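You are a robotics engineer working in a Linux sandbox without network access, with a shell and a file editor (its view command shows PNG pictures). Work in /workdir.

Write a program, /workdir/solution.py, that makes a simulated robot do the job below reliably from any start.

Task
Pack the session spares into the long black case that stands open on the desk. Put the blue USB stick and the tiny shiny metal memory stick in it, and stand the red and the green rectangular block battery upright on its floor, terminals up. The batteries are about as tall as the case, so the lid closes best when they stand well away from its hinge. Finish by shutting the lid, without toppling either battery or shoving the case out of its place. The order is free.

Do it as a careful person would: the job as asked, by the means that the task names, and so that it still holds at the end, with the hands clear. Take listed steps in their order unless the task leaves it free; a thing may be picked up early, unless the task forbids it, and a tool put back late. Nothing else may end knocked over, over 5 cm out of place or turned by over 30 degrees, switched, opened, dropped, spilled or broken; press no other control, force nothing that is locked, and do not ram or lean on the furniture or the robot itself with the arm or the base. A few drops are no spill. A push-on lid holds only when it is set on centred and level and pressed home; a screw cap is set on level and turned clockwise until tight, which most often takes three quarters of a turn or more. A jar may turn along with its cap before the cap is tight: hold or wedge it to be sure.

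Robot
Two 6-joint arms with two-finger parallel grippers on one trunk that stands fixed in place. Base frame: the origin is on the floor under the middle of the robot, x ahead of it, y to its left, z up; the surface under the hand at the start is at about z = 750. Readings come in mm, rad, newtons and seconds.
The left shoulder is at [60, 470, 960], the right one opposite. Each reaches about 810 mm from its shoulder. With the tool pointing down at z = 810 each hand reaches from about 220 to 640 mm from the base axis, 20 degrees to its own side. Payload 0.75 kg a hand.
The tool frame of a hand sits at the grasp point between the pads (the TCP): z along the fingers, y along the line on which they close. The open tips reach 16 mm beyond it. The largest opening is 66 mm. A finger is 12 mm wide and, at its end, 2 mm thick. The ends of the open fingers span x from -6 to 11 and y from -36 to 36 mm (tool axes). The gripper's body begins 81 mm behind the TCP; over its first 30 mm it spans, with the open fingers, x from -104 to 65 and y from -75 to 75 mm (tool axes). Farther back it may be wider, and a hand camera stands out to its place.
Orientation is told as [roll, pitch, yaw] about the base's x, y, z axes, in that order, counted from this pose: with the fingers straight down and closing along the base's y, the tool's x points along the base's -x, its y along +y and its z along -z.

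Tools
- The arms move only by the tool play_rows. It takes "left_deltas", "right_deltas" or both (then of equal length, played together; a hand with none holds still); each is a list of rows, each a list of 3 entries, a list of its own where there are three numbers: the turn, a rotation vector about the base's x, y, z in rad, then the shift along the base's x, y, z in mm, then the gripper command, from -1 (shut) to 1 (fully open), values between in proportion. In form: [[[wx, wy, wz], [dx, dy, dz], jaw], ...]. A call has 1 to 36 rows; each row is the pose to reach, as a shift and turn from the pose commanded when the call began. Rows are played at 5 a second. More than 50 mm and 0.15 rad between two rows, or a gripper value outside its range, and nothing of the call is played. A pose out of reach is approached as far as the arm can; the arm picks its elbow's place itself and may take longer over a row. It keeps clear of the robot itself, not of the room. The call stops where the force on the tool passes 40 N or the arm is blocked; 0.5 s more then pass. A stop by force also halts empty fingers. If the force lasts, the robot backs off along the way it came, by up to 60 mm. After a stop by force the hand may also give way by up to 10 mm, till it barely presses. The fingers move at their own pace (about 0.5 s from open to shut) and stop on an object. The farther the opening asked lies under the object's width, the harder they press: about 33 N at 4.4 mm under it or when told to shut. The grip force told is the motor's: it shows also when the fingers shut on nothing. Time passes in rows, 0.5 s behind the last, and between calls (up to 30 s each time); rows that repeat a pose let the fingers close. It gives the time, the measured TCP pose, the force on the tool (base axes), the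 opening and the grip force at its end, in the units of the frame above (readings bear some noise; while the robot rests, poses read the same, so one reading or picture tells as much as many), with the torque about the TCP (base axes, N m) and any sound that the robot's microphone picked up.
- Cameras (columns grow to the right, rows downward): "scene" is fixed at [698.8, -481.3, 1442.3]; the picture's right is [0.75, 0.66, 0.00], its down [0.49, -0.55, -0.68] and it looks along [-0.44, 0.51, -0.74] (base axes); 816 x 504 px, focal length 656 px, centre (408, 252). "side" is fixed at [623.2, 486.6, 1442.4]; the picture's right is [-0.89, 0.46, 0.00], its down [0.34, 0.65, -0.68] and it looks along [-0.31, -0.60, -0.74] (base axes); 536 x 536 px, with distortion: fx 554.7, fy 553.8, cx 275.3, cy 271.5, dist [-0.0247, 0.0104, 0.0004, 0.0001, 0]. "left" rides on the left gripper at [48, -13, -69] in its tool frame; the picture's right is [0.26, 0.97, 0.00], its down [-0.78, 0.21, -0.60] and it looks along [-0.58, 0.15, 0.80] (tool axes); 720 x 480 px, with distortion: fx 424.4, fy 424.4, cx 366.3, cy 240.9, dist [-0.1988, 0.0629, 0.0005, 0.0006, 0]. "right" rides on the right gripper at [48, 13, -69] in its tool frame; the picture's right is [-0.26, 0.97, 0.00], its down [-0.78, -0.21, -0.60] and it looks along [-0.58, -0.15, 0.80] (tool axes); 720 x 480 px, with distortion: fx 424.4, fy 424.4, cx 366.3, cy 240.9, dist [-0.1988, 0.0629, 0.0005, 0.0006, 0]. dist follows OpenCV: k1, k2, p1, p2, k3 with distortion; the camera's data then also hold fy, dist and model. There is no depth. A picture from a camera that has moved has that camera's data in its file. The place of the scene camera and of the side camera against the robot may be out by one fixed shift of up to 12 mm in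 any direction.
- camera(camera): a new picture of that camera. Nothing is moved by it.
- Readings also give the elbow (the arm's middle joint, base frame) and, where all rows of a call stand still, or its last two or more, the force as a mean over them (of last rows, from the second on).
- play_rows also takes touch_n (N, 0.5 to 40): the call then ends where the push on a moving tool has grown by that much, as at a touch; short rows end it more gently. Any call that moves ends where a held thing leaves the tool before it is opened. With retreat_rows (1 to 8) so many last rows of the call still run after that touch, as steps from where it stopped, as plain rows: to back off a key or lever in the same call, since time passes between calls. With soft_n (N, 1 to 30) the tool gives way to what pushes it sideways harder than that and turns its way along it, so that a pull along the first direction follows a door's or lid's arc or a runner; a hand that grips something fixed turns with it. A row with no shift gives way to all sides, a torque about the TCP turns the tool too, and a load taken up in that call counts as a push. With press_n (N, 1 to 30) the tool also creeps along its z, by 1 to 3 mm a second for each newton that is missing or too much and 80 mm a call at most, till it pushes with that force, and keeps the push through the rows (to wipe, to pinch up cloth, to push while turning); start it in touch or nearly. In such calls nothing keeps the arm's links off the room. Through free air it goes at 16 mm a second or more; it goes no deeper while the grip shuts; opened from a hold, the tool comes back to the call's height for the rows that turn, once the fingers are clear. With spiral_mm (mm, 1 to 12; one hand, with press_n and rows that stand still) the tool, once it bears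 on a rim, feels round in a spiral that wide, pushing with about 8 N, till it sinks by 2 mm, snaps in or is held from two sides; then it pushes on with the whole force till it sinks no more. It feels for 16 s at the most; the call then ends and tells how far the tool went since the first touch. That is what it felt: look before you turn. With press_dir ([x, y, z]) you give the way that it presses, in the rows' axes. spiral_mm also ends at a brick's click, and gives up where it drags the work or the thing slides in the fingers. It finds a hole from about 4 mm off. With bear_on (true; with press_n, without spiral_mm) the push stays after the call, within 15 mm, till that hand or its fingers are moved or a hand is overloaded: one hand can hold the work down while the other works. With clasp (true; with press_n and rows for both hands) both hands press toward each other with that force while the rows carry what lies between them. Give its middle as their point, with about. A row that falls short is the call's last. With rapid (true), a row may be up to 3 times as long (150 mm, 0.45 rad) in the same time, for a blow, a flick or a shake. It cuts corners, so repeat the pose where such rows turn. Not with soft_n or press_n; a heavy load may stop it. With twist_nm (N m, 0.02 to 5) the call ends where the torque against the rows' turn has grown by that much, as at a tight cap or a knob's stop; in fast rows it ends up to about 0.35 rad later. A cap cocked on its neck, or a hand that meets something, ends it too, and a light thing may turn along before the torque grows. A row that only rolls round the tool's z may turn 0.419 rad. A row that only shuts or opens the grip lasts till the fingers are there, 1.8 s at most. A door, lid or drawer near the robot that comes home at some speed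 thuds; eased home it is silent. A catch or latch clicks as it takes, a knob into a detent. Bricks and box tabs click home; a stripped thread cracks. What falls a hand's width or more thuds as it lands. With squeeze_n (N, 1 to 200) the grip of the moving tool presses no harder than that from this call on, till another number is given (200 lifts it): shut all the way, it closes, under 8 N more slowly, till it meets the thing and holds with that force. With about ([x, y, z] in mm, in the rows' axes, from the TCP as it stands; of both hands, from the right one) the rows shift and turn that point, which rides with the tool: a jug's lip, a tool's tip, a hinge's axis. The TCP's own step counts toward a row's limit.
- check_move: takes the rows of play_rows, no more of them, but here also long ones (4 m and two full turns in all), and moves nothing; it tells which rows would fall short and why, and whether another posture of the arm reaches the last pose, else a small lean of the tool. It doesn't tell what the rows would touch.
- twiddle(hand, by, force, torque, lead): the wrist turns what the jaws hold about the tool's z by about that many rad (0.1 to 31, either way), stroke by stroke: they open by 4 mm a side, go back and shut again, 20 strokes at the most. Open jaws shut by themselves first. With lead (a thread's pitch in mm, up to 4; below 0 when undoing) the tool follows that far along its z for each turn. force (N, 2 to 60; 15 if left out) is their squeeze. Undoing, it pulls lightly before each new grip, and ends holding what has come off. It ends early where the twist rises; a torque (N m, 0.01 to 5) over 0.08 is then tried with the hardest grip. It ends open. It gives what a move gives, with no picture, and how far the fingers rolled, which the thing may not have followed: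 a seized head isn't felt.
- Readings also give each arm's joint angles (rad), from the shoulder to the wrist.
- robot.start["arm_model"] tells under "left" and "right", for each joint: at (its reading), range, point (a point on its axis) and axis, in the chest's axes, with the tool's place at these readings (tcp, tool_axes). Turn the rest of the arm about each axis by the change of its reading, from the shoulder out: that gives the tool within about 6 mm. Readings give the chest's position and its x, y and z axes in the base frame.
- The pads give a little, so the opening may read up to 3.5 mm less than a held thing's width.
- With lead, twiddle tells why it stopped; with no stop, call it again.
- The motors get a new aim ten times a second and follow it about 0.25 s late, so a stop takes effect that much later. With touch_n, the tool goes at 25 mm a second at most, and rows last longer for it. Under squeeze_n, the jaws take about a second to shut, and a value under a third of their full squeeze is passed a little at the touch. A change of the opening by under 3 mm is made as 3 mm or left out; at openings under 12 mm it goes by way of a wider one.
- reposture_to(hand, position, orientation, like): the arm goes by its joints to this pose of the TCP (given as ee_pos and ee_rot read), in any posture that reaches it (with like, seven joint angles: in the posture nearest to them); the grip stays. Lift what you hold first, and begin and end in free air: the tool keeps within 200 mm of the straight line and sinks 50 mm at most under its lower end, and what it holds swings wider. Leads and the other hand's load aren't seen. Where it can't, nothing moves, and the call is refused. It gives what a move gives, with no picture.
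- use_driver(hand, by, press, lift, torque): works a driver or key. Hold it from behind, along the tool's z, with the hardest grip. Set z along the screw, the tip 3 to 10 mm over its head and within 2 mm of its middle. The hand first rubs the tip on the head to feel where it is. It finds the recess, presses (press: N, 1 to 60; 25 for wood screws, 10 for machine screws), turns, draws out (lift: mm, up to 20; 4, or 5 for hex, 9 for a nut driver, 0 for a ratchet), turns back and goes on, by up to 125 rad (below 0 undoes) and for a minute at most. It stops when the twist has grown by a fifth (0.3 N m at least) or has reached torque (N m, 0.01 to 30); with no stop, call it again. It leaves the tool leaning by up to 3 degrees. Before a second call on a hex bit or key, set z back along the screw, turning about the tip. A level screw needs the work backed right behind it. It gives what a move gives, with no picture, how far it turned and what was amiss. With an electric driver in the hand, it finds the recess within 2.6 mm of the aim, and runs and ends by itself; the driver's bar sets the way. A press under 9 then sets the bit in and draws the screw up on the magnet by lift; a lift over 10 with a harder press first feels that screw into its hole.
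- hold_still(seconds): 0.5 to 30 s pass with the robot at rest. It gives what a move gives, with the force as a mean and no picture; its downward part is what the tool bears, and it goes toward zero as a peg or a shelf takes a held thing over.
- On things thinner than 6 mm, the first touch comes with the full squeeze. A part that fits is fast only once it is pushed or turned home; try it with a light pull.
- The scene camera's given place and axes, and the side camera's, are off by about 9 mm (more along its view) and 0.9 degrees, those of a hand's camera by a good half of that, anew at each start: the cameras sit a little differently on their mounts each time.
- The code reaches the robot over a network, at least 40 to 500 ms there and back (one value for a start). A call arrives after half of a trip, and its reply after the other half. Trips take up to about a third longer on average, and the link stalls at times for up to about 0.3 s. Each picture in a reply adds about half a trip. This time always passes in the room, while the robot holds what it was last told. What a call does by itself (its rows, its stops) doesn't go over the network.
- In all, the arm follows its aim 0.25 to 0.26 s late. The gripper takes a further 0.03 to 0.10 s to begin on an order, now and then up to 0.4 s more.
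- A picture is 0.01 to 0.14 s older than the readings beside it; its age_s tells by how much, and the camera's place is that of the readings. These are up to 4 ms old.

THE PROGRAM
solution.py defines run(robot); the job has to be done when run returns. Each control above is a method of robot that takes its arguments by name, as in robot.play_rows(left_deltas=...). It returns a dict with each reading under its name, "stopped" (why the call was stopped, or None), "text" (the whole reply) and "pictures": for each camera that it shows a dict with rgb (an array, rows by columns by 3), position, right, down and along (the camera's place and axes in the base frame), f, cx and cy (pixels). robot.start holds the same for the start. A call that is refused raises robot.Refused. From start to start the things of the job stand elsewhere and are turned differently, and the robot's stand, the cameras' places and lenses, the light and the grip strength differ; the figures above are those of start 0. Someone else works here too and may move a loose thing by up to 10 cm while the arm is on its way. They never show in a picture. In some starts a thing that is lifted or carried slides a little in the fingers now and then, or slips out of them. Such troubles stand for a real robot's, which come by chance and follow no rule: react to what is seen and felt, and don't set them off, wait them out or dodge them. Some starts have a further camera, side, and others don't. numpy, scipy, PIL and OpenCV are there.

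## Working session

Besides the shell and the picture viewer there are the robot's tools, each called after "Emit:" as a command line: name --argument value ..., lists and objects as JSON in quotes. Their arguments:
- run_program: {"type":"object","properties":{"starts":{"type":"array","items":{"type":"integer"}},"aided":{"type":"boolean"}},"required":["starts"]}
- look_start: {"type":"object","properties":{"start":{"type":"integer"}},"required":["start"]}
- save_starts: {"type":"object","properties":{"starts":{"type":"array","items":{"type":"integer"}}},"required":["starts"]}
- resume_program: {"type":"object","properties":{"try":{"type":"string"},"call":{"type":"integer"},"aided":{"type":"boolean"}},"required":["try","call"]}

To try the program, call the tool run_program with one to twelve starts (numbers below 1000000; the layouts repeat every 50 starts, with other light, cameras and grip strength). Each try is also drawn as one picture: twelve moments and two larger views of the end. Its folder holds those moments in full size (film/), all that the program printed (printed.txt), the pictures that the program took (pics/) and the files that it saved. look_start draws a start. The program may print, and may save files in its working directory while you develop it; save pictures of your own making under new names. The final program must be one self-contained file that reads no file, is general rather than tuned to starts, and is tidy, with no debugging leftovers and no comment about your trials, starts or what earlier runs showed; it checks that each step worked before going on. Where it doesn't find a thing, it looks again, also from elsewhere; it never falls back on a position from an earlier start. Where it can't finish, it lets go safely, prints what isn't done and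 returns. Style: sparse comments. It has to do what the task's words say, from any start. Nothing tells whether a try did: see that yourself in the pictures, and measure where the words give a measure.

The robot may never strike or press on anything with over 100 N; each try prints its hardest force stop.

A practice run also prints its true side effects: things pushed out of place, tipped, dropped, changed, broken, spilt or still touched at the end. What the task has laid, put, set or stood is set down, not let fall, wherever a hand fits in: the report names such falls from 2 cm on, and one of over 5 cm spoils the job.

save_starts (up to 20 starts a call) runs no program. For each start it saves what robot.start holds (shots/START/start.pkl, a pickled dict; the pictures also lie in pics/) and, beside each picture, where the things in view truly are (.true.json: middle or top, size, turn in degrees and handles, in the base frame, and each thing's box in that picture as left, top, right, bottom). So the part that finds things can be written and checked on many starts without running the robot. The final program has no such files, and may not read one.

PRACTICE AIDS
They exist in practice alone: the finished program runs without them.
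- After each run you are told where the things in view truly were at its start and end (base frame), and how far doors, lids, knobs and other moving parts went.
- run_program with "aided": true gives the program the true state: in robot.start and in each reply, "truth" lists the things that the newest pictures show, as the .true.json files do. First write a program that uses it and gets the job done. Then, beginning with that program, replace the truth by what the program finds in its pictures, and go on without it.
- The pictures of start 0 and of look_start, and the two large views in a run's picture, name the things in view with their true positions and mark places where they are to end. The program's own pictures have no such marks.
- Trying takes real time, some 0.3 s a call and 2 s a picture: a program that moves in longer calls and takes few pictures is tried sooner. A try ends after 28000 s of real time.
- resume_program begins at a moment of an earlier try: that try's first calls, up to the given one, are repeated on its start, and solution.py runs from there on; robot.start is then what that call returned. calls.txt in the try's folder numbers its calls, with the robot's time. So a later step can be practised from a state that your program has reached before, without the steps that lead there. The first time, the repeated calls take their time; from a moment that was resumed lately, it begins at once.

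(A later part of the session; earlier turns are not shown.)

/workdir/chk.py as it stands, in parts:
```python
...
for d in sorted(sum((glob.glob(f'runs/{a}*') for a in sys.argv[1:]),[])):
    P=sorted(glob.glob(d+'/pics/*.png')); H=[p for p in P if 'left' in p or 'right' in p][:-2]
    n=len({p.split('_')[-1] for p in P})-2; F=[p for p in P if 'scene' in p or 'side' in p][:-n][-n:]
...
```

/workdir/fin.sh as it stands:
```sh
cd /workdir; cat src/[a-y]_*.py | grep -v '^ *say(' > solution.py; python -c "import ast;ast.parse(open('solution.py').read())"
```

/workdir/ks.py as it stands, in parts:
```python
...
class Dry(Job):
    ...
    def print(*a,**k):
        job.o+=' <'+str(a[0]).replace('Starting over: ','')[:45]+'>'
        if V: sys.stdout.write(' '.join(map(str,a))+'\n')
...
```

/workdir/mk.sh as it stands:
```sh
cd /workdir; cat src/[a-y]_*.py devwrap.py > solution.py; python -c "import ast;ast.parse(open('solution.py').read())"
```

View /workdir/runs/035_start212/film.png

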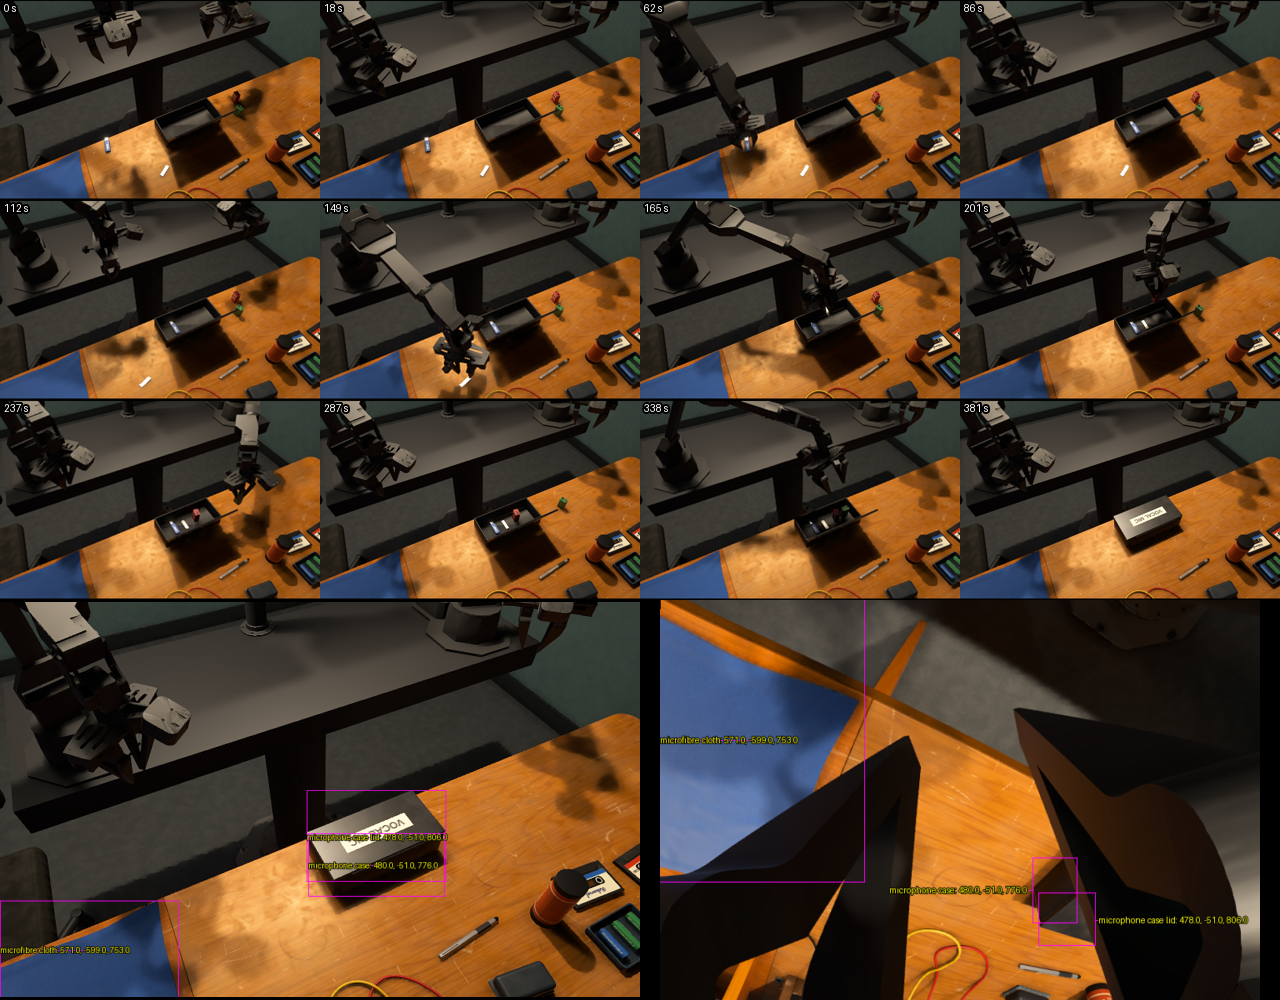

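```bash
cd /workdir && sh mk.sh && cat devwrap.py
```

```text
import pickle,traceback,time as _time
np.set_printoptions(precision=1,suppress=True,linewidth=200)
OUT=open('out.txt','w')
def _f(x):
    if isinstance(x,(tuple,list)): return '('+' '.join(map(_f,x))+')'
    return '%.2f'%x if isinstance(x,(float,np.floating)) else str(x)
def say(*a): print('%3d %3.0fs'%(LOGGED.n,LOGGED.t),*map(_f,a),file=OUT,flush=True)
def _pack(r):
    r=dict(r)
    if r.get('pictures'): r['pictures']={c:dict(p,rgb=cv2.imencode('.png',np.asarray(p['rgb'],np.uint8))[1]) for c,p in r['pictures'].items()}
    return r
class Logged:
    def __init__(s,robot):
        s._r=robot; s.start=robot.start; s.Refused=robot.Refused; s._f=open('log2.pkl','wb'); s.n=0; s.t=0; s.truth=robot.start.get('truth'); s.known={}
        pickle.dump(('start',{},_pack(robot.start)),s._f)
    def __getattr__(s,name):
        def call(**kw):
            r=getattr(s._r,name)(**kw); s.n+=1; s.t=r.get('t',s.t); s.truth=r.get('truth',s.truth)
            pickle.dump((name,kw,_pack(r)),s._f); s._f.flush()
            if r.get('stopped') or r.get('heard'): say('  !!',r.get('stopped'),r.get('heard'))
            if r.get('truth') and name!='camera': s.report(r)
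            return r
        return call
    def report(s,r):
        job=globals().get('JOB')
        if not job or not job.scene.case: return
        for t in s.truth:
            if t['name']=='microphone case': s.case=np.r_[t['centre'][:2],0],yawed(np.radians(t['yaw']+90))
        if not hasattr(s,'case'): return
        g=job.grasp; keep=job.rig.reading; job.rig.reading=r
        est=job.scene.case.local(g.load.moved(*job.rig.pose(g.arm)).centre) if g else None
        job.rig.reading=keep
        for t in s.truth:
            if t['name'] in('block battery','usb stick','memory stick'):
                c=(np.array(t['centre'])-s.case[0])@s.case[1]; key=(t['name'],*t['centre'],t['yaw'],t['tilt'])
                if key not in s.known:
                    s.known[key]=1; say('     T',t['name'][:5],c,t['yaw'],t['tilt'],'true-est',c-est if g else '')
            if t['name']=='microphone case' or 'lid' in t['name']:
                key=(t['name'],t['now']) if 'now' in t else (*t['centre'],t['yaw'])
                if key not in s.known: s.known[key]=1; say('     T',key)
_init=Job.__init__
def _ini(self,robot):
    global JOB
    _init(self,robot); JOB=self
Job.__init__=_ini
_run=run
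def run(robot):
    global LOGGED
    LOGGED=Logged(robot)
    try: _run(LOGGED)
    except Exception: say(traceback.format_exc()); print('CRASH')
```

Emit:
run_program --starts '[212]'

```text
start 212: the program ran to its end; ended at 264 s after 112 calls; force stops 0; side effects: none; picture: runs/036_start212/film.png
truly, at the start (base frame, mm): usb stick middle [427.0, -337.0, 754.0], turned 169.0 degrees; microphone case inside top [480.0, -50.0, 755.0], turned -90.0 degrees; memory stick middle [597.0, -203.0, 752.0], turned 122.0 degrees; block battery middle [463.0, 179.0, 774.0], turned -10.0 degrees; block battery middle [522.0, 145.0, 774.0], turned -171.0 degrees; microphone case lid middle [555.0, -50.0, 848.0], turned to 115.0 degrees (shut 0.0, open 115.0); microphone case middle [480.0, -50.0, 776.0], turned -90.0 degrees; percussion shaker middle [715.0, 135.0, 805.0], turned -90.0 degrees
truly, at the end (base frame, mm): microphone case lid middle [477.0, -52.0, 806.0], turned to 1.3 degrees (shut 0.0, open 115.0); microfibre cloth middle [571.0, -599.0, 753.0], its own corners [[405.0, -429.0, 753.0], [403.0, -753.0, 754.0], [726.0, -761.0, 753.0], [728.0, -438.0, 755.0]], 100% lying open; microphone case middle [479.0, -52.0, 776.0], turned -90.0 degrees
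truly, parts that move: microphone case lid turns from 0 (shut) to 115 (open) degrees: 115 at the start, 1.2 to 115 on the way, 1.3 at the end
```

```bash
cd /workdir && cat > solution.py <<'E'
def run(robot):
    s=robot.start
    print(s.get('text','')[:700])
    for t in s.get('truth') or []:
        if any(k in t['name'] for k in ('block','case','stick')): print({k:t[k] for k in ('name','centre','yaw','tilt') if k in t})
    for c in ('scene','side','left'): robot.camera(camera=c)
E
cat runs/036_start212/out.txt | cut -c1-200 | tail -32
```

```text
 31  65s watch 0.00 13620
 32  69s down [1.8 0.6 0.9] (4.50 2.40 3.60) 1.24 17.00
 33  71s put [ -0.1 -49.9 759.5]
 35  79s choose the memory stick True 1.00 ((6.16 2.88 right False) (7.44 3.02 right True))
 37  94s confirm the memory stick 0.86 2.02
 40 100s confirm the memory stick 0.51 0.25
 45 107s at grasp [1.2 1.1 1.8] 2.68 39.55
 46 109s gap 10.80 12.00
 52 125s watch 0.00 15230
 53 129s down [ 1.3 -0.4 -2.3] (-16.00 -16.00 5.00) 3.17 10.80
 54 132s put [ -0.1 -20.  757.5]
 56 140s choose the red battery True 1.00 ((7.06 0.57 left False))
 58 144s confirm the red battery 0.76 0.00
 61 149s confirm the red battery 0.86 0.00
 62 151s at grasp [0.5 0.7 0. ] 0.41 34.00
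 63 153s gap 16.50 18.00
 70 162s watch 0.00 15363
 72 168s down [ 1.6 -0.1  1.8] (-21.80 26.80 5.60) 6.09 16.50
 73 170s put [ -6.  40. 779.]
 75 177s choose the green battery True 1.00 ((5.55 0.58 left False))
 77 182s confirm the green battery 0.91 1.27
 80 187s confirm the green battery 0.82 0.50
 81 190s at grasp [-0.5 -0.3 -0.1] 0.36 34.00
 82 192s gap 16.50 18.00
 87 201s watch 0.00 12674
 88 205s down [-0.  -1.4  0. ] (4.30 -3.20 6.90) 5.17 16.50
 89 207s put [-10.1  79.9 779. ]
 94 221s terminals (0.97)
 96 224s terminals (0.78)
101 236s watch 0.00 15816
106 257s ajar 1.71 (-13.50 -7.10 9.00)
112 262s shows [0 0 0 0 0 0 0 0]
```

Emit:
resume_program --try "035_start212" --call 106 --aided true

```text
start 212: the program ran to its end; ended at 244 s after 3 calls; force stops 1, the hardest at 40 N; side effects: block battery is still touched; picture: runs/037_start212/film.png
truly, at the start (base frame, mm): usb stick middle [427.0, -337.0, 754.0], turned 169.0 degrees; microphone case inside top [480.0, -50.0, 755.0], turned -90.0 degrees; memory stick middle [597.0, -203.0, 752.0], turned 122.0 degrees; block battery middle [463.0, 179.0, 774.0], turned -10.0 degrees; block battery middle [522.0, 145.0, 774.0], turned -171.0 degrees; microphone case lid middle [555.0, -50.0, 848.0], turned to 115.0 degrees (shut 0.0, open 115.0); microphone case middle [480.0, -50.0, 776.0], turned -90.0 degrees; percussion shaker middle [715.0, 135.0, 805.0], turned -90.0 degrees
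truly, at the end (base frame, mm): usb stick middle [472.0, -99.0, 759.0], turned 179.0 degrees; microphone case inside top [479.0, -51.0, 755.0], turned -90.0 degrees; memory stick middle [477.0, -58.0, 757.0], turned 180.0 degrees; block battery middle [472.0, -10.0, 779.0], turned -10.0 degrees; block battery middle [469.0, 32.0, 851.0], turned 90.0 degrees; microphone case lid middle [554.0, -51.0, 848.0], turned to 115.0 degrees (shut 0.0, open 115.0); microphone case middle [479.0, -51.0, 776.0], turned -90.0 degrees; touch stylus middle [690.0, 0.0, 754.0], turned -85.0 degrees; percussion shaker middle [715.0, 135.0, 805.0], turned -90.0 degrees; screen cleaning pad middle [785.0, 20.0, 764.0], turned -98.0 degrees; cassette middle [705.0, 240.0, 755.0], turned -96.0 degrees; red patch lead middle [788.0, -137.0, 769.0]; rechargeable battery middle [800.0, 189.0, 761.0], turned 0.0 degrees; rechargeable battery middle [800.0, 219.0, 761.0], turned 0.0 degrees; battery tray middle [800.0, 220.0, 758.0], turned -90.0 degrees; microfibre cloth middle [571.0, -599.0, 753.0], its own corners [[405.0, -429.0, 753.0], [403.0, -753.0, 754.0], [726.0, -761.0, 753.0], [728.0, -438.0, 755.0]], 100% lying open
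truly, parts that move: microphone case lid turns from 0 (shut) to 115 (open) degrees: 115 at the start, 115 to 115 on the way, 115 at the end
t: 243.6
left_ee_pos: [467.7, 26.0, 864.1]
left_ee_rot: [-0.019, -0.201, -1.567]
left_contact_force: [-21.6, 20.8, -3.6]
left_wrist_torque: [-0.23, -0.13, 0.04]
left_finger_gap: 16.5
left_gripper_force: 28.9
left_joint angles: [0.777, 0.946, 0.0, 0.716, 0.159, 1.354, -0.819]
left_elbow: [257.9, 274.9, 1086.9]
right_ee_pos: [314.1, -385.7, 972.1]
right_ee_rot: [-0.004, 0.041, 0.806]
right_contact_force: [-0.6, -0.5, -2.0]
right_wrist_torque: [0.02, -0.15, 0.02]
right_finger_gap: 20.8
right_gripper_force: 0.0
right_joint angles: [0.335, -0.23, 0.0, 2.119, -0.023, 1.286, -0.464]
right_elbow: [49.9, -472.9, 1266.0]
left joints allow a turn about the tool's z of: [2.094, -3.84]
chest position: [-
{'name': 'usb stick', 'centre': [472.0, -99.0, 759.0], 'yaw': 179.0, 'tilt': 0}
{'name': 'microphone case inside', 'yaw': -90.0}
{'name': 'memory stick', 'centre': [477.0, -58.0, 757.0], 'yaw': 180.0, 'tilt': 0}
{'name': 'block battery', 'centre': [472.0, -10.0, 779.0], 'yaw': -10.0, 'tilt': 0}
{'name': 'block battery', 'centre': [468.0, 32.0, 851.0], 'yaw': 90.0, 'tilt': 1}
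{'name': 'microphone case lid', 'centre': [554.0, -51.0, 848.0]}
{'name': 'microphone case', 'centre': [479.0, -51.0, 776.0], 'yaw': -90.0, 'tilt': 0}
```

```bash
cd /workdir && sed -i '/self.doubt = /d' src/b_view.py && sh fin.sh && diff final_v3.py solution.py; cp solution.py final_v3.py
```

```text
423d422
<         self.doubt = self.spread
475d473
<         self.doubt = np.sqrt(np.diag(np.linalg.inv(normal)))
```

Emit:
run_program --starts '[220,221,222,223,224,225,226,227,228,229,230,231]'

```text
start 220: the program ran to its end; ended at 290 s after 120 calls; force stops 0; side effects: none; picture: runs/038_start220/film.png
truly, at the start (base frame, mm): usb stick middle [449.0, -156.0, 754.0], turned 140.0 degrees; microphone case inside top [480.0, 0.0, 755.0], turned -90.0 degrees; memory stick middle [585.0, -313.0, 752.0], turned -69.0 degrees; block battery middle [486.0, 158.0, 774.0], turned -71.0 degrees; block battery middle [546.0, 230.0, 774.0], turned 108.0 degrees; microphone case lid middle [555.0, 0.0, 848.0], turned to 115.0 degrees (shut 0.0, open 115.0); microphone case middle [480.0, 0.0, 776.0], turned -90.0 degrees; percussion shaker middle [715.0, 185.0, 805.0], turned -90.0 degrees; touch stylus middle [690.0, 49.0, 754.0], turned -85.0 degrees
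truly, at the end (base frame, mm): microphone case lid middle [478.0, 0.0, 806.0], turned to 1.1 degrees (shut 0.0, open 115.0); microfibre cloth middle [570.0, -549.0, 753.0], its own corners [[405.0, -380.0, 753.0], [403.0, -703.0, 754.0], [726.0, -711.0, 753.0], [728.0, -388.0, 755.0]], 100% lying open; cassette middle [705.0, 290.0, 755.0], turned -96.0 degrees
truly, parts that move: microphone case lid turns from 0 (shut) to 115 (open) degrees: 115 at the start, 1.1 to 115 on the way, 1.1 at the end; headphone level knob turns from 0 (shut) to 270 (open) degrees: 0 at the start, 0 to 0 on the way, 0 at the end

start 221: the program ran to its end; ended at 377 s after 169 calls; force stops 0; side effects: none; picture: runs/038_start221/film.png
truly, at the start (base frame, mm): usb stick middle [417.0, -333.0, 754.0], turned -159.0 degrees; microphone case inside top [430.0, -50.0, 755.0], turned -90.0 degrees; memory stick middle [568.0, -289.0, 752.0], turned -114.0 degrees; block battery middle [444.0, 169.0, 774.0], turned -137.0 degrees; block battery middle [576.0, 125.0, 774.0], turned -83.0 degrees; microphone case lid middle [505.0, -50.0, 848.0], turned to 115.0 degrees (shut 0.0, open 115.0); microphone case middle [430.0, -50.0, 776.0], turned -90.0 degrees; touch stylus middle [640.0, -1.0, 754.0], turned -85.0 degrees; yellow patch lead middle [730.0, -214.0, 769.0]; red patch lead middle [738.0, -137.0, 769.0]
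truly, at the end (base frame, mm): microphone case lid middle [428.0, -50.0, 806.0], turned to 1.2 degrees (shut 0.0, open 115.0); microfibre cloth middle [520.0, -599.0, 753.0], its own corners [[355.0, -430.0, 753.0], [353.0, -753.0, 754.0], [676.0, -761.0, 753.0], [678.0, -438.0, 755.0]], 100% lying open; microphone case middle [430.0, -50.0, 776.0], turned -90.0 degrees; cassette middle [670.0, 370.0, 755.0], turned -86.0 degrees; mug middle [675.0, 520.0, 797.0], turned 50.0 degrees; cassette middle [655.0, 240.0, 755.0], turned -96.0 degrees
truly, parts that move: microphone case lid turns from 0 (shut) to 115 (open) degrees: 115 at the start, 1.1 to 115 on the way, 1.2 at the end
Starting over: the memory stick is not where it was
Starting over: there is no room for the green battery

start 222: the program ran to its end; ended at 335 s after 131 calls; force stops 0; side effects: none; picture: runs/038_start222/film.png
truly, at the start (base frame, mm): usb stick middle [408.0, -263.0, 754.0], turned 1.0 degrees; microphone case inside top [430.0, -50.0, 755.0], turned -90.0 degrees; memory stick middle [554.0, -162.0, 752.0], turned -176.0 degrees; block battery middle [376.0, 83.0, 774.0], turned 172.0 degrees; block battery middle [449.0, 195.0, 774.0], turned -19.0 degrees; microphone case lid middle [505.0, -50.0, 848.0], turned to 115.0 degrees (shut 0.0, open 115.0); microphone case middle [430.0, -50.0, 776.0], turned -90.0 degrees; yellow patch lead middle [730.0, -214.0, 769.0]; green patch lead middle [749.0, -316.0, 771.0]; microfibre cloth middle [520.0, -599.0, 753.0], its own corners [[355.0, -430.0, 753.0], [353.0, -753.0, 754.0], [676.0, -761.0, 753.0], [678.0, -438.0, 755.0]], 100% lying open; red patch lead middle [738.0, -137.0, 769.0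]
truly, at the end (base frame, mm): microphone case lid middle [431.0, -60.0, 806.0], turned to 1.2 degrees (shut 0.0, open 115.0); microfibre cloth middle [520.0, -599.0, 753.0], its own corners [[355.0, -430.0, 753.0], [353.0, -753.0, 754.0], [676.0, -761.0, 753.0], [678.0, -438.0, 755.0]], 100% lying open; microphone case middle [432.0, -60.0, 776.0], turned -90.0 degrees; cassette middle [670.0, 370.0, 755.0], turned -86.0 degrees; mug middle [675.0, 520.0, 797.0], turned 50.0 degrees; cassette middle [655.0, 240.0, 755.0], turned -96.0 degrees
truly, parts that move: microphone case lid turns from 0 (shut) to 115 (open) degrees: 115 at the start, 1.2 to 115 on the way, 1.2 at the end

start 223: the program ran to its end; ended at 396 s after 158 calls; force stops 0; side effects: none; picture: runs/038_start223/film.png
truly, at the start (base frame, mm): usb stick middle [468.0, -355.0, 754.0], turned 80.0 degrees; microphone case inside top [480.0, -50.0, 755.0], turned -90.0 degrees; memory stick middle [573.0, -109.0, 752.0], turned -138.0 degrees; block battery middle [482.0, 173.0, 774.0], turned -150.0 degrees; block battery middle [507.0, 129.0, 774.0], turned 59.0 degrees; microphone case lid middle [555.0, -50.0, 848.0], turned to 115.0 degrees (shut 0.0, open 115.0); microphone case middle [480.0, -50.0, 776.0], turned -90.0 degrees; percussion shaker middle [715.0, 135.0, 805.0], turned -90.0 degrees; touch stylus middle [690.0, 0.0, 754.0], turned -85.0 degrees
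truly, at the end (base frame, mm): microphone case lid middle [481.0, -51.0, 806.0], turned to 1.2 degrees (shut 0.0, open 115.0); microfibre cloth middle [571.0, -599.0, 753.0], its own corners [[405.0, -429.0, 753.0], [403.0, -753.0, 754.0], [726.0, -761.0, 753.0], [728.0, -438.0, 755.0]], 100% lying open; microphone case middle [483.0, -51.0, 776.0], turned -91.0 degrees
truly, parts that move: microphone case lid turns from 0 (shut) to 115 (open) degrees: 115 at the start, 1.1 to 115 on the way, 1.2 at the end

start 224: the program ran to its end; ended at 443 s after 171 calls; force stops 0; side effects: none; picture: runs/038_start224/film.png
truly, at the start (base frame, mm): usb stick middle [543.0, -199.0, 754.0], turned 0.0 degrees; microphone case inside top [430.0, 0.0, 755.0], turned -90.0 degrees; memory stick middle [376.0, -227.0, 752.0], turned 96.0 degrees; block battery middle [379.0, 212.0, 774.0], turned -114.0 degrees; block battery middle [529.0, 162.0, 774.0], turned -56.0 degrees; microphone case lid middle [505.0, 0.0, 848.0], turned to 115.0 degrees (shut 0.0, open 115.0); microphone case middle [430.0, 0.0, 776.0], turned -90.0 degrees; percussion shaker middle [665.0, 185.0, 805.0], turned -90.0 degrees; touch stylus middle [640.0, 50.0, 754.0], turned -85.0 degrees; cassette middle [655.0, 290.0, 755.0], turned -96.0 degrees
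truly, at the end (base frame, mm): microphone case lid middle [428.0, 0.0, 806.0], turned to 1.1 degrees (shut 0.0, open 115.0); microfibre cloth middle [521.0, -549.0, 753.0], its own corners [[355.0, -379.0, 753.0], [353.0, -703.0, 754.0], [676.0, -711.0, 753.0], [678.0, -388.0, 755.0]], 100% lying open; cassette middle [655.0, 290.0, 755.0], turned -96.0 degrees; cassette middle [670.0, 420.0, 755.0], turned -86.0 degrees; percussion shaker middle [665.0, 185.0, 805.0], turned -90.0 degrees; mug middle [675.0, 570.0, 797.0], turned 50.0 degrees; microphone case middle [430.0, 0.0, 776.0], turned -90.0 degrees
truly, parts that move: microphone case lid turns from 0 (shut) to 115 (open) degrees: 115 at the start, 1.1 to 115 on the way, 1.1 at the end
Starting over: the memory stick is not where it was
Starting over: there is no room for the green battery

start 225: the program ran to its end; ended at 297 s after 122 calls; force stops 0; side effects: none; picture: runs/038_start225/film.png
truly, at the start (base frame, mm): usb stick middle [545.0, -266.0, 754.0], turned -129.0 degrees; microphone case inside top [430.0, 0.0, 755.0], turned -90.0 degrees; memory stick middle [391.0, -145.0, 752.0], turned 145.0 degrees; block battery middle [411.0, 192.0, 774.0], turned 21.0 degrees; block battery middle [586.0, 113.0, 774.0], turned 26.0 degrees; microphone case lid middle [505.0, 0.0, 848.0], turned to 115.0 degrees (shut 0.0, open 115.0); microphone case middle [430.0, 0.0, 776.0], turned -90.0 degrees; percussion shaker middle [665.0, 185.0, 805.0], turned -90.0 degrees; touch stylus middle [640.0, 49.0, 754.0], turned -85.0 degrees; cassette middle [655.0, 290.0, 755.0], turned -96.0 degrees
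truly, at the end (base frame, mm): microphone case lid middle [429.0, 2.0, 806.0], turned to 1.3 degrees (shut 0.0, open 115.0); microfibre cloth middle [520.0, -549.0, 753.0], its own corners [[355.0, -380.0, 753.0], [353.0, -703.0, 754.0], [676.0, -711.0, 753.0], [678.0, -388.0, 755.0]], 100% lying open; cassette middle [655.0, 290.0, 755.0], turned -96.0 degrees; percussion shaker middle [665.0, 185.0, 805.0], turned -90.0 degrees; mug middle [675.0, 570.0, 797.0], turned 50.0 degrees; microphone case middle [431.0, 2.0, 776.0], turned -89.0 degrees
truly, parts that move: microphone case lid turns from 0 (shut) to 115 (open) degrees: 115 at the start, 1.2 to 115 on the way, 1.3 at the end

start 226: the program ran to its end; ended at 290 s after 113 calls; force stops 0; side effects: none; picture: runs/038_start226/film.png
truly, at the start (base frame, mm): usb stick middle [388.0, -191.0, 754.0], turned 14.0 degrees; microphone case inside top [430.0, -50.0, 755.0], turned -90.0 degrees; memory stick middle [525.0, -363.0, 752.0], turned -151.0 degrees; block battery middle [368.0, 183.0, 774.0], turned -150.0 degrees; block battery middle [468.0, 199.0, 774.0], turned -97.0 degrees; microphone case lid middle [505.0, -50.0, 848.0], turned to 115.0 degrees (shut 0.0, open 115.0); microphone case middle [430.0, -50.0, 776.0], turned -90.0 degrees; percussion shaker middle [665.0, 135.0, 805.0], turned -90.0 degrees; cassette middle [655.0, 240.0, 755.0], turned -96.0 degrees; touch stylus middle [640.0, -1.0, 754.0], turned -85.0 degrees
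truly, at the end (base frame, mm): microphone case lid middle [427.0, -51.0, 806.0], turned to 1.2 degrees (shut 0.0, open 115.0); microfibre cloth middle [520.0, -599.0, 753.0], its own corners [[355.0, -430.0, 753.0], [353.0, -753.0, 754.0], [676.0, -761.0, 753.0], [678.0, -438.0, 755.0]], 100% lying open; microphone case middle [429.0, -51.0, 776.0], turned -90.0 degrees; cassette middle [670.0, 370.0, 755.0], turned -86.0 degrees; mug middle [675.0, 520.0, 797.0], turned 50.0 degrees; cassette middle [655.0, 240.0, 755.0], turned -96.0 degrees
truly, parts that move: microphone case lid turns from 0 (shut) to 115 (open) degrees: 115 at the start, 1.1 to 115 on the way, 1.2 at the end; tape stop key slides from 0 (shut) to 4 (open) mm: -0 at the start, -0 to -0 on the way, -0 at the end

start 227: the program ran to its end; ended at 309 s after 127 calls; force stops 0; side effects: none; picture: runs/038_start227/film.png
truly, at the start (base frame, mm): usb stick middle [525.0, -307.0, 754.0], turned 47.0 degrees; microphone case inside top [430.0, -50.0, 755.0], turned -90.0 degrees; memory stick middle [514.0, -152.0, 752.0], turned 119.0 degrees; block battery middle [405.0, 172.0, 774.0], turned 88.0 degrees; block battery middle [563.0, 96.0, 774.0], turned -72.0 degrees; microphone case lid middle [505.0, -50.0, 848.0], turned to 115.0 degrees (shut 0.0, open 115.0); microphone case middle [430.0, -50.0, 776.0], turned -90.0 degrees; percussion shaker middle [665.0, 135.0, 805.0], turned -90.0 degrees; touch stylus middle [640.0, -1.0, 754.0], turned -85.0 degrees; cassette middle [655.0, 240.0, 755.0], turned -96.0 degrees
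truly, at the end (base frame, mm): microphone case lid middle [430.0, -58.0, 806.0], turned to 1.0 degrees (shut 0.0, open 115.0); microfibre cloth middle [520.0, -599.0, 753.0], its own corners [[355.0, -430.0, 753.0], [353.0, -753.0, 754.0], [676.0, -761.0, 753.0], [678.0, -438.0, 755.0]], 100% lying open; microphone case middle [432.0, -58.0, 776.0], turned -91.0 degrees; cassette middle [670.0, 370.0, 755.0], turned -86.0 degrees; mug middle [675.0, 520.0, 797.0], turned 50.0 degrees; cassette middle [655.0, 240.0, 755.0], turned -96.0 degrees
truly, parts that move: microphone case lid turns from 0 (shut) to 115 (open) degrees: 115 at the start, 1 to 115 on the way, 1 at the end

start 228: the program ran to its end; ended at 263 s after 109 calls; force stops 0; side effects: none; picture: runs/038_start228/film.png
truly, at the start (base frame, mm): usb stick middle [446.0, -205.0, 754.0], turned 100.0 degrees; microphone case inside top [380.0, 0.0, 755.0], turned -90.0 degrees; memory stick middle [411.0, -270.0, 752.0], turned 88.0 degrees; block battery middle [335.0, 244.0, 774.0], turned -111.0 degrees; block battery middle [416.0, 175.0, 774.0], turned 84.0 degrees; microphone case lid middle [455.0, 0.0, 848.0], turned to 115.0 degrees (shut 0.0, open 115.0); microphone case middle [380.0, 0.0, 776.0], turned -90.0 degrees; percussion shaker middle [615.0, 185.0, 805.0], turned -90.0 degrees; touch stylus middle [590.0, 50.0, 754.0], turned -85.0 degrees; cassette middle [605.0, 290.0, 755.0], turned -96.0 degrees; yellow patch lead middle [680.0, -164.0, 769.0]; red patch lead middle [688.0, -87.0, 769.0]; screen cleaning pad middle [685.0, 70.0, 764.0], turned -98.0 degrees
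truly, at the end (base frame, mm): microphone case lid middle [378.0, 0.0, 806.0], turned to 1.0 degrees (shut 0.0, open 115.0); microfibre cloth middle [471.0, -549.0, 753.0], its own corners [[305.0, -379.0, 753.0], [303.0, -703.0, 754.0], [626.0, -711.0, 753.0], [628.0, -388.0, 755.0]], 100% lying open; cassette middle [605.0, 290.0, 755.0], turned -96.0 degrees; cassette middle [620.0, 420.0, 755.0], turned -86.0 degrees; percussion shaker middle [615.0, 185.0, 805.0], turned -90.0 degrees; mug middle [625.0, 570.0, 797.0], turned 50.0 degrees; microphone case middle [380.0, 0.0, 776.0], turned -90.0 degrees; tape stop key middle [722.0, 376.0, 795.0], slid to -0.0 (shut 0.0, open 4.0); rechargeable battery middle [700.0, 301.0, 761.0], turned 0.0 degrees; tape play key middle [722.0, 420.0, 795.0], slid to -0.0 (shut 0.0, open 4.0); lid middle [630.0, 690.0, 960.0], turned -90.0 degrees; tape rewind key middle [722.0, 464.0, 795.0], slid to -0.0 (shut 0.0, open 4.0); rechargeable battery middle [700.0, 269.0, 761.0], turned 0.0 degrees; green patch lead middle [699.0, -266.0, 771.0]; battery tray middle [700.0, 270.0, 758.0], turned -90.0 degrees
truly, parts that move: microphone case lid turns from 0 (shut) to 115 (open) degrees: 115 at the start, 1 to 115 on the way, 1 at the end; tape stop key slides from 0 (shut) to 4 (open) mm: -0 at the start, -0 to -0 on the way, -0 at the end; tape play key slides from 0 (shut) to 4 (open) mm: -0 at the start, -0 to -0 on the way, -0 at the end; tape rewind key slides from 0 (shut) to 4 (open) mm: -0 at the start, -0 to -0 on the way, -0 at the end

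start 229: the program ran to its end; ended at 303 s after 120 calls; force stops 0; side effects: none; picture: runs/038_start229/film.png
truly, at the start (base frame, mm): usb stick middle [564.0, -133.0, 754.0], turned -80.0 degrees; microphone case inside top [430.0, 0.0, 755.0], turned -90.0 degrees; memory stick middle [451.0, -291.0, 752.0], turned 64.0 degrees; block battery middle [457.0, 177.0, 774.0], turned -86.0 degrees; block battery middle [567.0, 132.0, 774.0], turned 130.0 degrees; microphone case lid middle [505.0, 0.0, 848.0], turned to 115.0 degrees (shut 0.0, open 115.0); microphone case middle [430.0, 0.0, 776.0], turned -90.0 degrees; left control key middle [438.0, -928.0, 758.0], slid to -0.0 (shut 0.0, open 2.0); left shift key middle [457.0, -936.0, 759.0], slid to -0.0 (shut 0.0, open 2.0); function key middle [438.0, -951.0, 758.0], slid to -0.0 (shut 0.0, open 2.0); caps lock key middle [475.0, -931.0, 759.0], slid to -0.0 (shut 0.0, open 2.0); tab key middle [494.0, -929.0, 760.0], slid to -0.0 (shut 0.0, open 2.0); microfibre cloth middle [521.0, -549.0, 753.0], its own corners [[355.0, -379.0, 753.0], [353.0, -703.0, 754.0], [676.0, -711.0, 753.0], [678.0, -388.0, 755.0]], 100% lying open; accent key middle [512.0, -924.0, 761.0], slid to -0.0 (shut 0.0, open 2.0); z key middle [456.0, -966.0, 759.0], slid to -0.0 (shut 0.0, open 2.0); left alt key middle [438.0, -975.0, 758.0], slid to -0.0 (shut 0.0, open 2.0)
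truly, at the end (base frame, mm): microphone case lid middle [429.0, 2.0, 806.0], turned to 1.1 degrees (shut 0.0, open 115.0); microfibre cloth middle [521.0, -549.0, 753.0], its own corners [[355.0, -379.0, 753.0], [353.0, -703.0, 754.0], [676.0, -711.0, 753.0], [678.0, -388.0, 755.0]], 100% lying open; cassette middle [655.0, 290.0, 755.0], turned -96.0 degrees; cassette middle [670.0, 420.0, 755.0], turned -86.0 degrees; mug middle [675.0, 570.0, 797.0], turned 50.0 degrees; percussion shaker middle [665.0, 185.0, 805.0], turned -90.0 degrees; microphone case middle [431.0, 2.0, 776.0], turned -89.0 degrees
truly, parts that move: microphone case lid turns from 0 (shut) to 115 (open) degrees: 115 at the start, 1 to 115 on the way, 1.1 at the end; left control key slides from 0 (shut) to 2 (open) mm: -0 at the start, -0 to -0 on the way, -0 at the end; left shift key slides from 0 (shut) to 2 (open) mm: -0 at the start, -0 to -0 on the way, -0 at the end; function key slides from 0 (shut) to 2 (open) mm: -0 at the start, -0 to -0 on the way, -0 at the end; caps lock key slides from 0 (shut) to 2 (open) mm: -0 at the start, -0 to -0 on the way, -0 at the end; tab key slides from 0 (shut) to 2 (open) mm: -0 at the start, -0 to -0 on the way, -0 at the end; accent key slides from 0 (shut) to 2 (open) mm: -0 at the start, -0 to -0 on the way, -0 at the end; z key slides from 0 (shut) to 2 (open) mm: -0 at the start, -0 to -0 on the way, -0 at the end

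start 230: the program ran to its end; ended at 276 s after 115 calls; force stops 0; side effects: none; picture: runs/038_start230/film.png
truly, at the start (base frame, mm): usb stick middle [470.0, -292.0, 754.0], turned 98.0 degrees; microphone case inside top [480.0, -50.0, 755.0], turned -90.0 degrees; memory stick middle [564.0, -185.0, 752.0], turned -22.0 degrees; block battery middle [421.0, 109.0, 774.0], turned -162.0 degrees; block battery middle [514.0, 85.0, 774.0], turned -18.0 degrees; microphone case lid middle [555.0, -50.0, 848.0], turned to 115.0 degrees (shut 0.0, open 115.0); microphone case middle [480.0, -50.0, 776.0], turned -90.0 degrees; percussion shaker middle [715.0, 135.0, 805.0], turned -90.0 degrees
truly, at the end (base frame, mm): microphone case lid middle [478.0, -53.0, 806.0], turned to 1.3 degrees (shut 0.0, open 115.0); microfibre cloth middle [570.0, -599.0, 753.0], its own corners [[405.0, -430.0, 753.0], [403.0, -753.0, 754.0], [726.0, -761.0, 753.0], [728.0, -438.0, 755.0]], 100% lying open; microphone case middle [480.0, -53.0, 776.0], turned -90.0 degrees
truly, parts that move: microphone case lid turns from 0 (shut) to 115 (open) degrees: 115 at the start, 1.1 to 115 on the way, 1.3 at the end

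start 231: the program ran to its end; ended at 486 s after 203 calls; force stops 0; side effects: none; picture: runs/038_start231/film.png
truly, at the start (base frame, mm): usb stick middle [380.0, -82.0, 754.0], turned 178.0 degrees; microphone case inside top [280.0, 50.0, 755.0], turned -90.0 degrees; memory stick middle [334.0, -219.0, 752.0], turned -40.0 degrees; block battery middle [279.0, 204.0, 774.0], turned -72.0 degrees; block battery middle [449.0, 219.0, 774.0], turned -133.0 degrees; microphone case lid middle [355.0, 50.0, 848.0], turned to 115.0 degrees (shut 0.0, open 115.0); percussion shaker middle [515.0, 235.0, 805.0], turned -90.0 degrees; microphone case middle [280.0, 50.0, 776.0], turned -90.0 degrees; cassette middle [505.0, 340.0, 755.0], turned -96.0 degrees; rechargeable battery middle [600.0, 289.0, 761.0], turned 0.0 degrees; rechargeable battery middle [600.0, 319.0, 761.0], turned 0.0 degrees; touch stylus middle [490.0, 100.0, 754.0], turned -85.0 degrees; rechargeable battery middle [600.0, 351.0, 761.0], turned 0.0 degrees; battery tray middle [600.0, 320.0, 758.0], turned -90.0 degrees; cassette middle [520.0, 470.0, 755.0], turned -86.0 degrees; tape stop key middle [622.0, 426.0, 795.0], slid to -0.0 (shut 0.0, open 4.0)
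truly, at the end (base frame, mm): microphone case lid middle [280.0, 50.0, 806.0], turned to 1.1 degrees (shut 0.0, open 115.0); microfibre cloth middle [371.0, -499.0, 753.0], its own corners [[205.0, -329.0, 753.0], [203.0, -653.0, 754.0], [526.0, -661.0, 753.0], [528.0, -338.0, 755.0]], 100% lying open; cassette middle [505.0, 340.0, 755.0], turned -96.0 degrees; percussion shaker middle [515.0, 235.0, 805.0], turned -90.0 degrees; cassette middle [520.0, 470.0, 755.0], turned -86.0 degrees; rechargeable battery middle [600.0, 351.0, 761.0], turned 0.0 degrees; mug middle [525.0, 620.0, 797.0], turned 50.0 degrees; tape stop key middle [622.0, 426.0, 795.0], slid to -0.0 (shut 0.0, open 4.0); rechargeable battery middle [600.0, 319.0, 761.0], turned 0.0 degrees; battery tray middle [600.0, 320.0, 758.0], turned -90.0 degrees; tape play key middle [622.0, 470.0, 795.0], slid to -0.0 (shut 0.0, open 4.0); rechargeable battery middle [600.0, 289.0, 761.0], turned 0.0 degrees; headphone lead middle [624.0, -302.0, 786.0]; headphones middle [640.0, -500.0, 787.0], turned -90.0 degrees; tape rewind key middle [622.0, 514.0, 795.0], slid to -0.0 (shut 0.0, open 4.0); green patch lead middle [599.0, -216.0, 771.0]
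truly, parts that move: microphone case lid turns from 0 (shut) to 115 (open) degrees: 115 at the start, 0.9 to 115 on the way, 1.1 at the end; tape stop key slides from 0 (shut) to 4 (open) mm: -0 at the start, -0 to -0 on the way, -0 at the end; headphone level knob turns from 0 (shut) to 270 (open) degrees: 0 at the start, 0 to 0 on the way, 0 at the end; tape play key slides from 0 (shut) to 4 (open) mm: -0 at the start, -0 to -0 on the way, -0 at the end; tape rewind key slides from 0 (shut) to 4 (open) mm: -0 at the start, -0 to -0 on the way, -0 at the end
Starting over: stopped in row 9 (left hand): the held thing left the tool; the commanded pose is now the measured one
```

```bash
cd /workdir && python chk.py 038
```

```text
(no output)
```

View /workdir/dev/m.png

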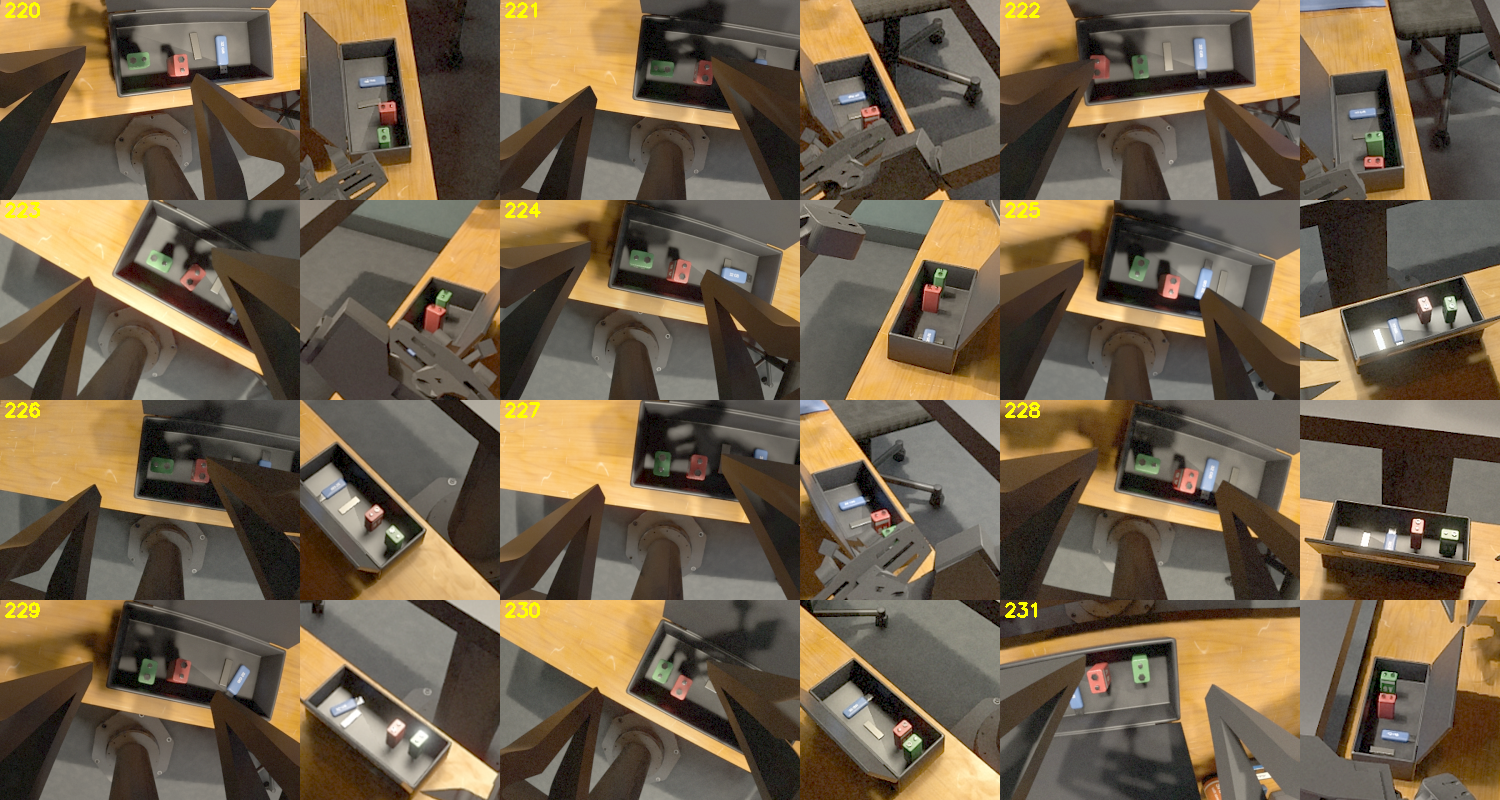

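```bash
cd /workdir && cat > chk2.py <<'E'
"""chk2.py rundir...: crops of the case in the last hand and fixed pictures before the lid is shut"""
import sys,glob,json,cv2,numpy as np
rows=[]
for d in sys.argv[1:]:
    d=glob.glob(f'runs/{d}')[0]
    P=sorted(glob.glob(d+'/pics/*.png')); H=[p for p in P if 'left' in p or 'right' in p][:-2]
    n=len({p.split('_')[-1] for p in P})-2; F=[p for p in P if 'scene' in p or 'side' in p][:-n]
    g=lambda im:(255*(im/255.)**.5).astype(np.uint8)
    ims=[g(cv2.resize(cv2.imread(h),(450,300),interpolation=cv2.INTER_AREA)) for h in H[-2:]]
    c=json.load(open(H[-1][:-3]+'json')); t=np.array(c['position']); al=np.array(c['along']); p=t+al*(790-t[2])/al[2]; p[1]-=60
    for f in F[-2:]:
        j=json.load(open(f[:-3]+'json')); im=cv2.imread(f)
        v=p-j['position']; u=np.array([v@j['right'],v@j['down']])/(v@j['along'])*j['f']+[j['cx'],j['cy']]
        k=300/(330*j['f']/np.linalg.norm(v))
        ims.append(g(cv2.warpAffine(im,np.array([[k,0,150-k*u[0]],[0,k,150-k*u[1]]]),(300,300),flags=cv2.INTER_CUBIC)))
    im=np.hstack(ims); cv2.putText(im,d.split('start')[1],(4,16),0,.6,(0,255,255),2); rows.append(im)
cv2.imwrite('dev/m.png',np.vstack(rows))
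E
python chk2.py 038_start224 038_start221 038_start223 035_start210
```

```text
(no output)
```

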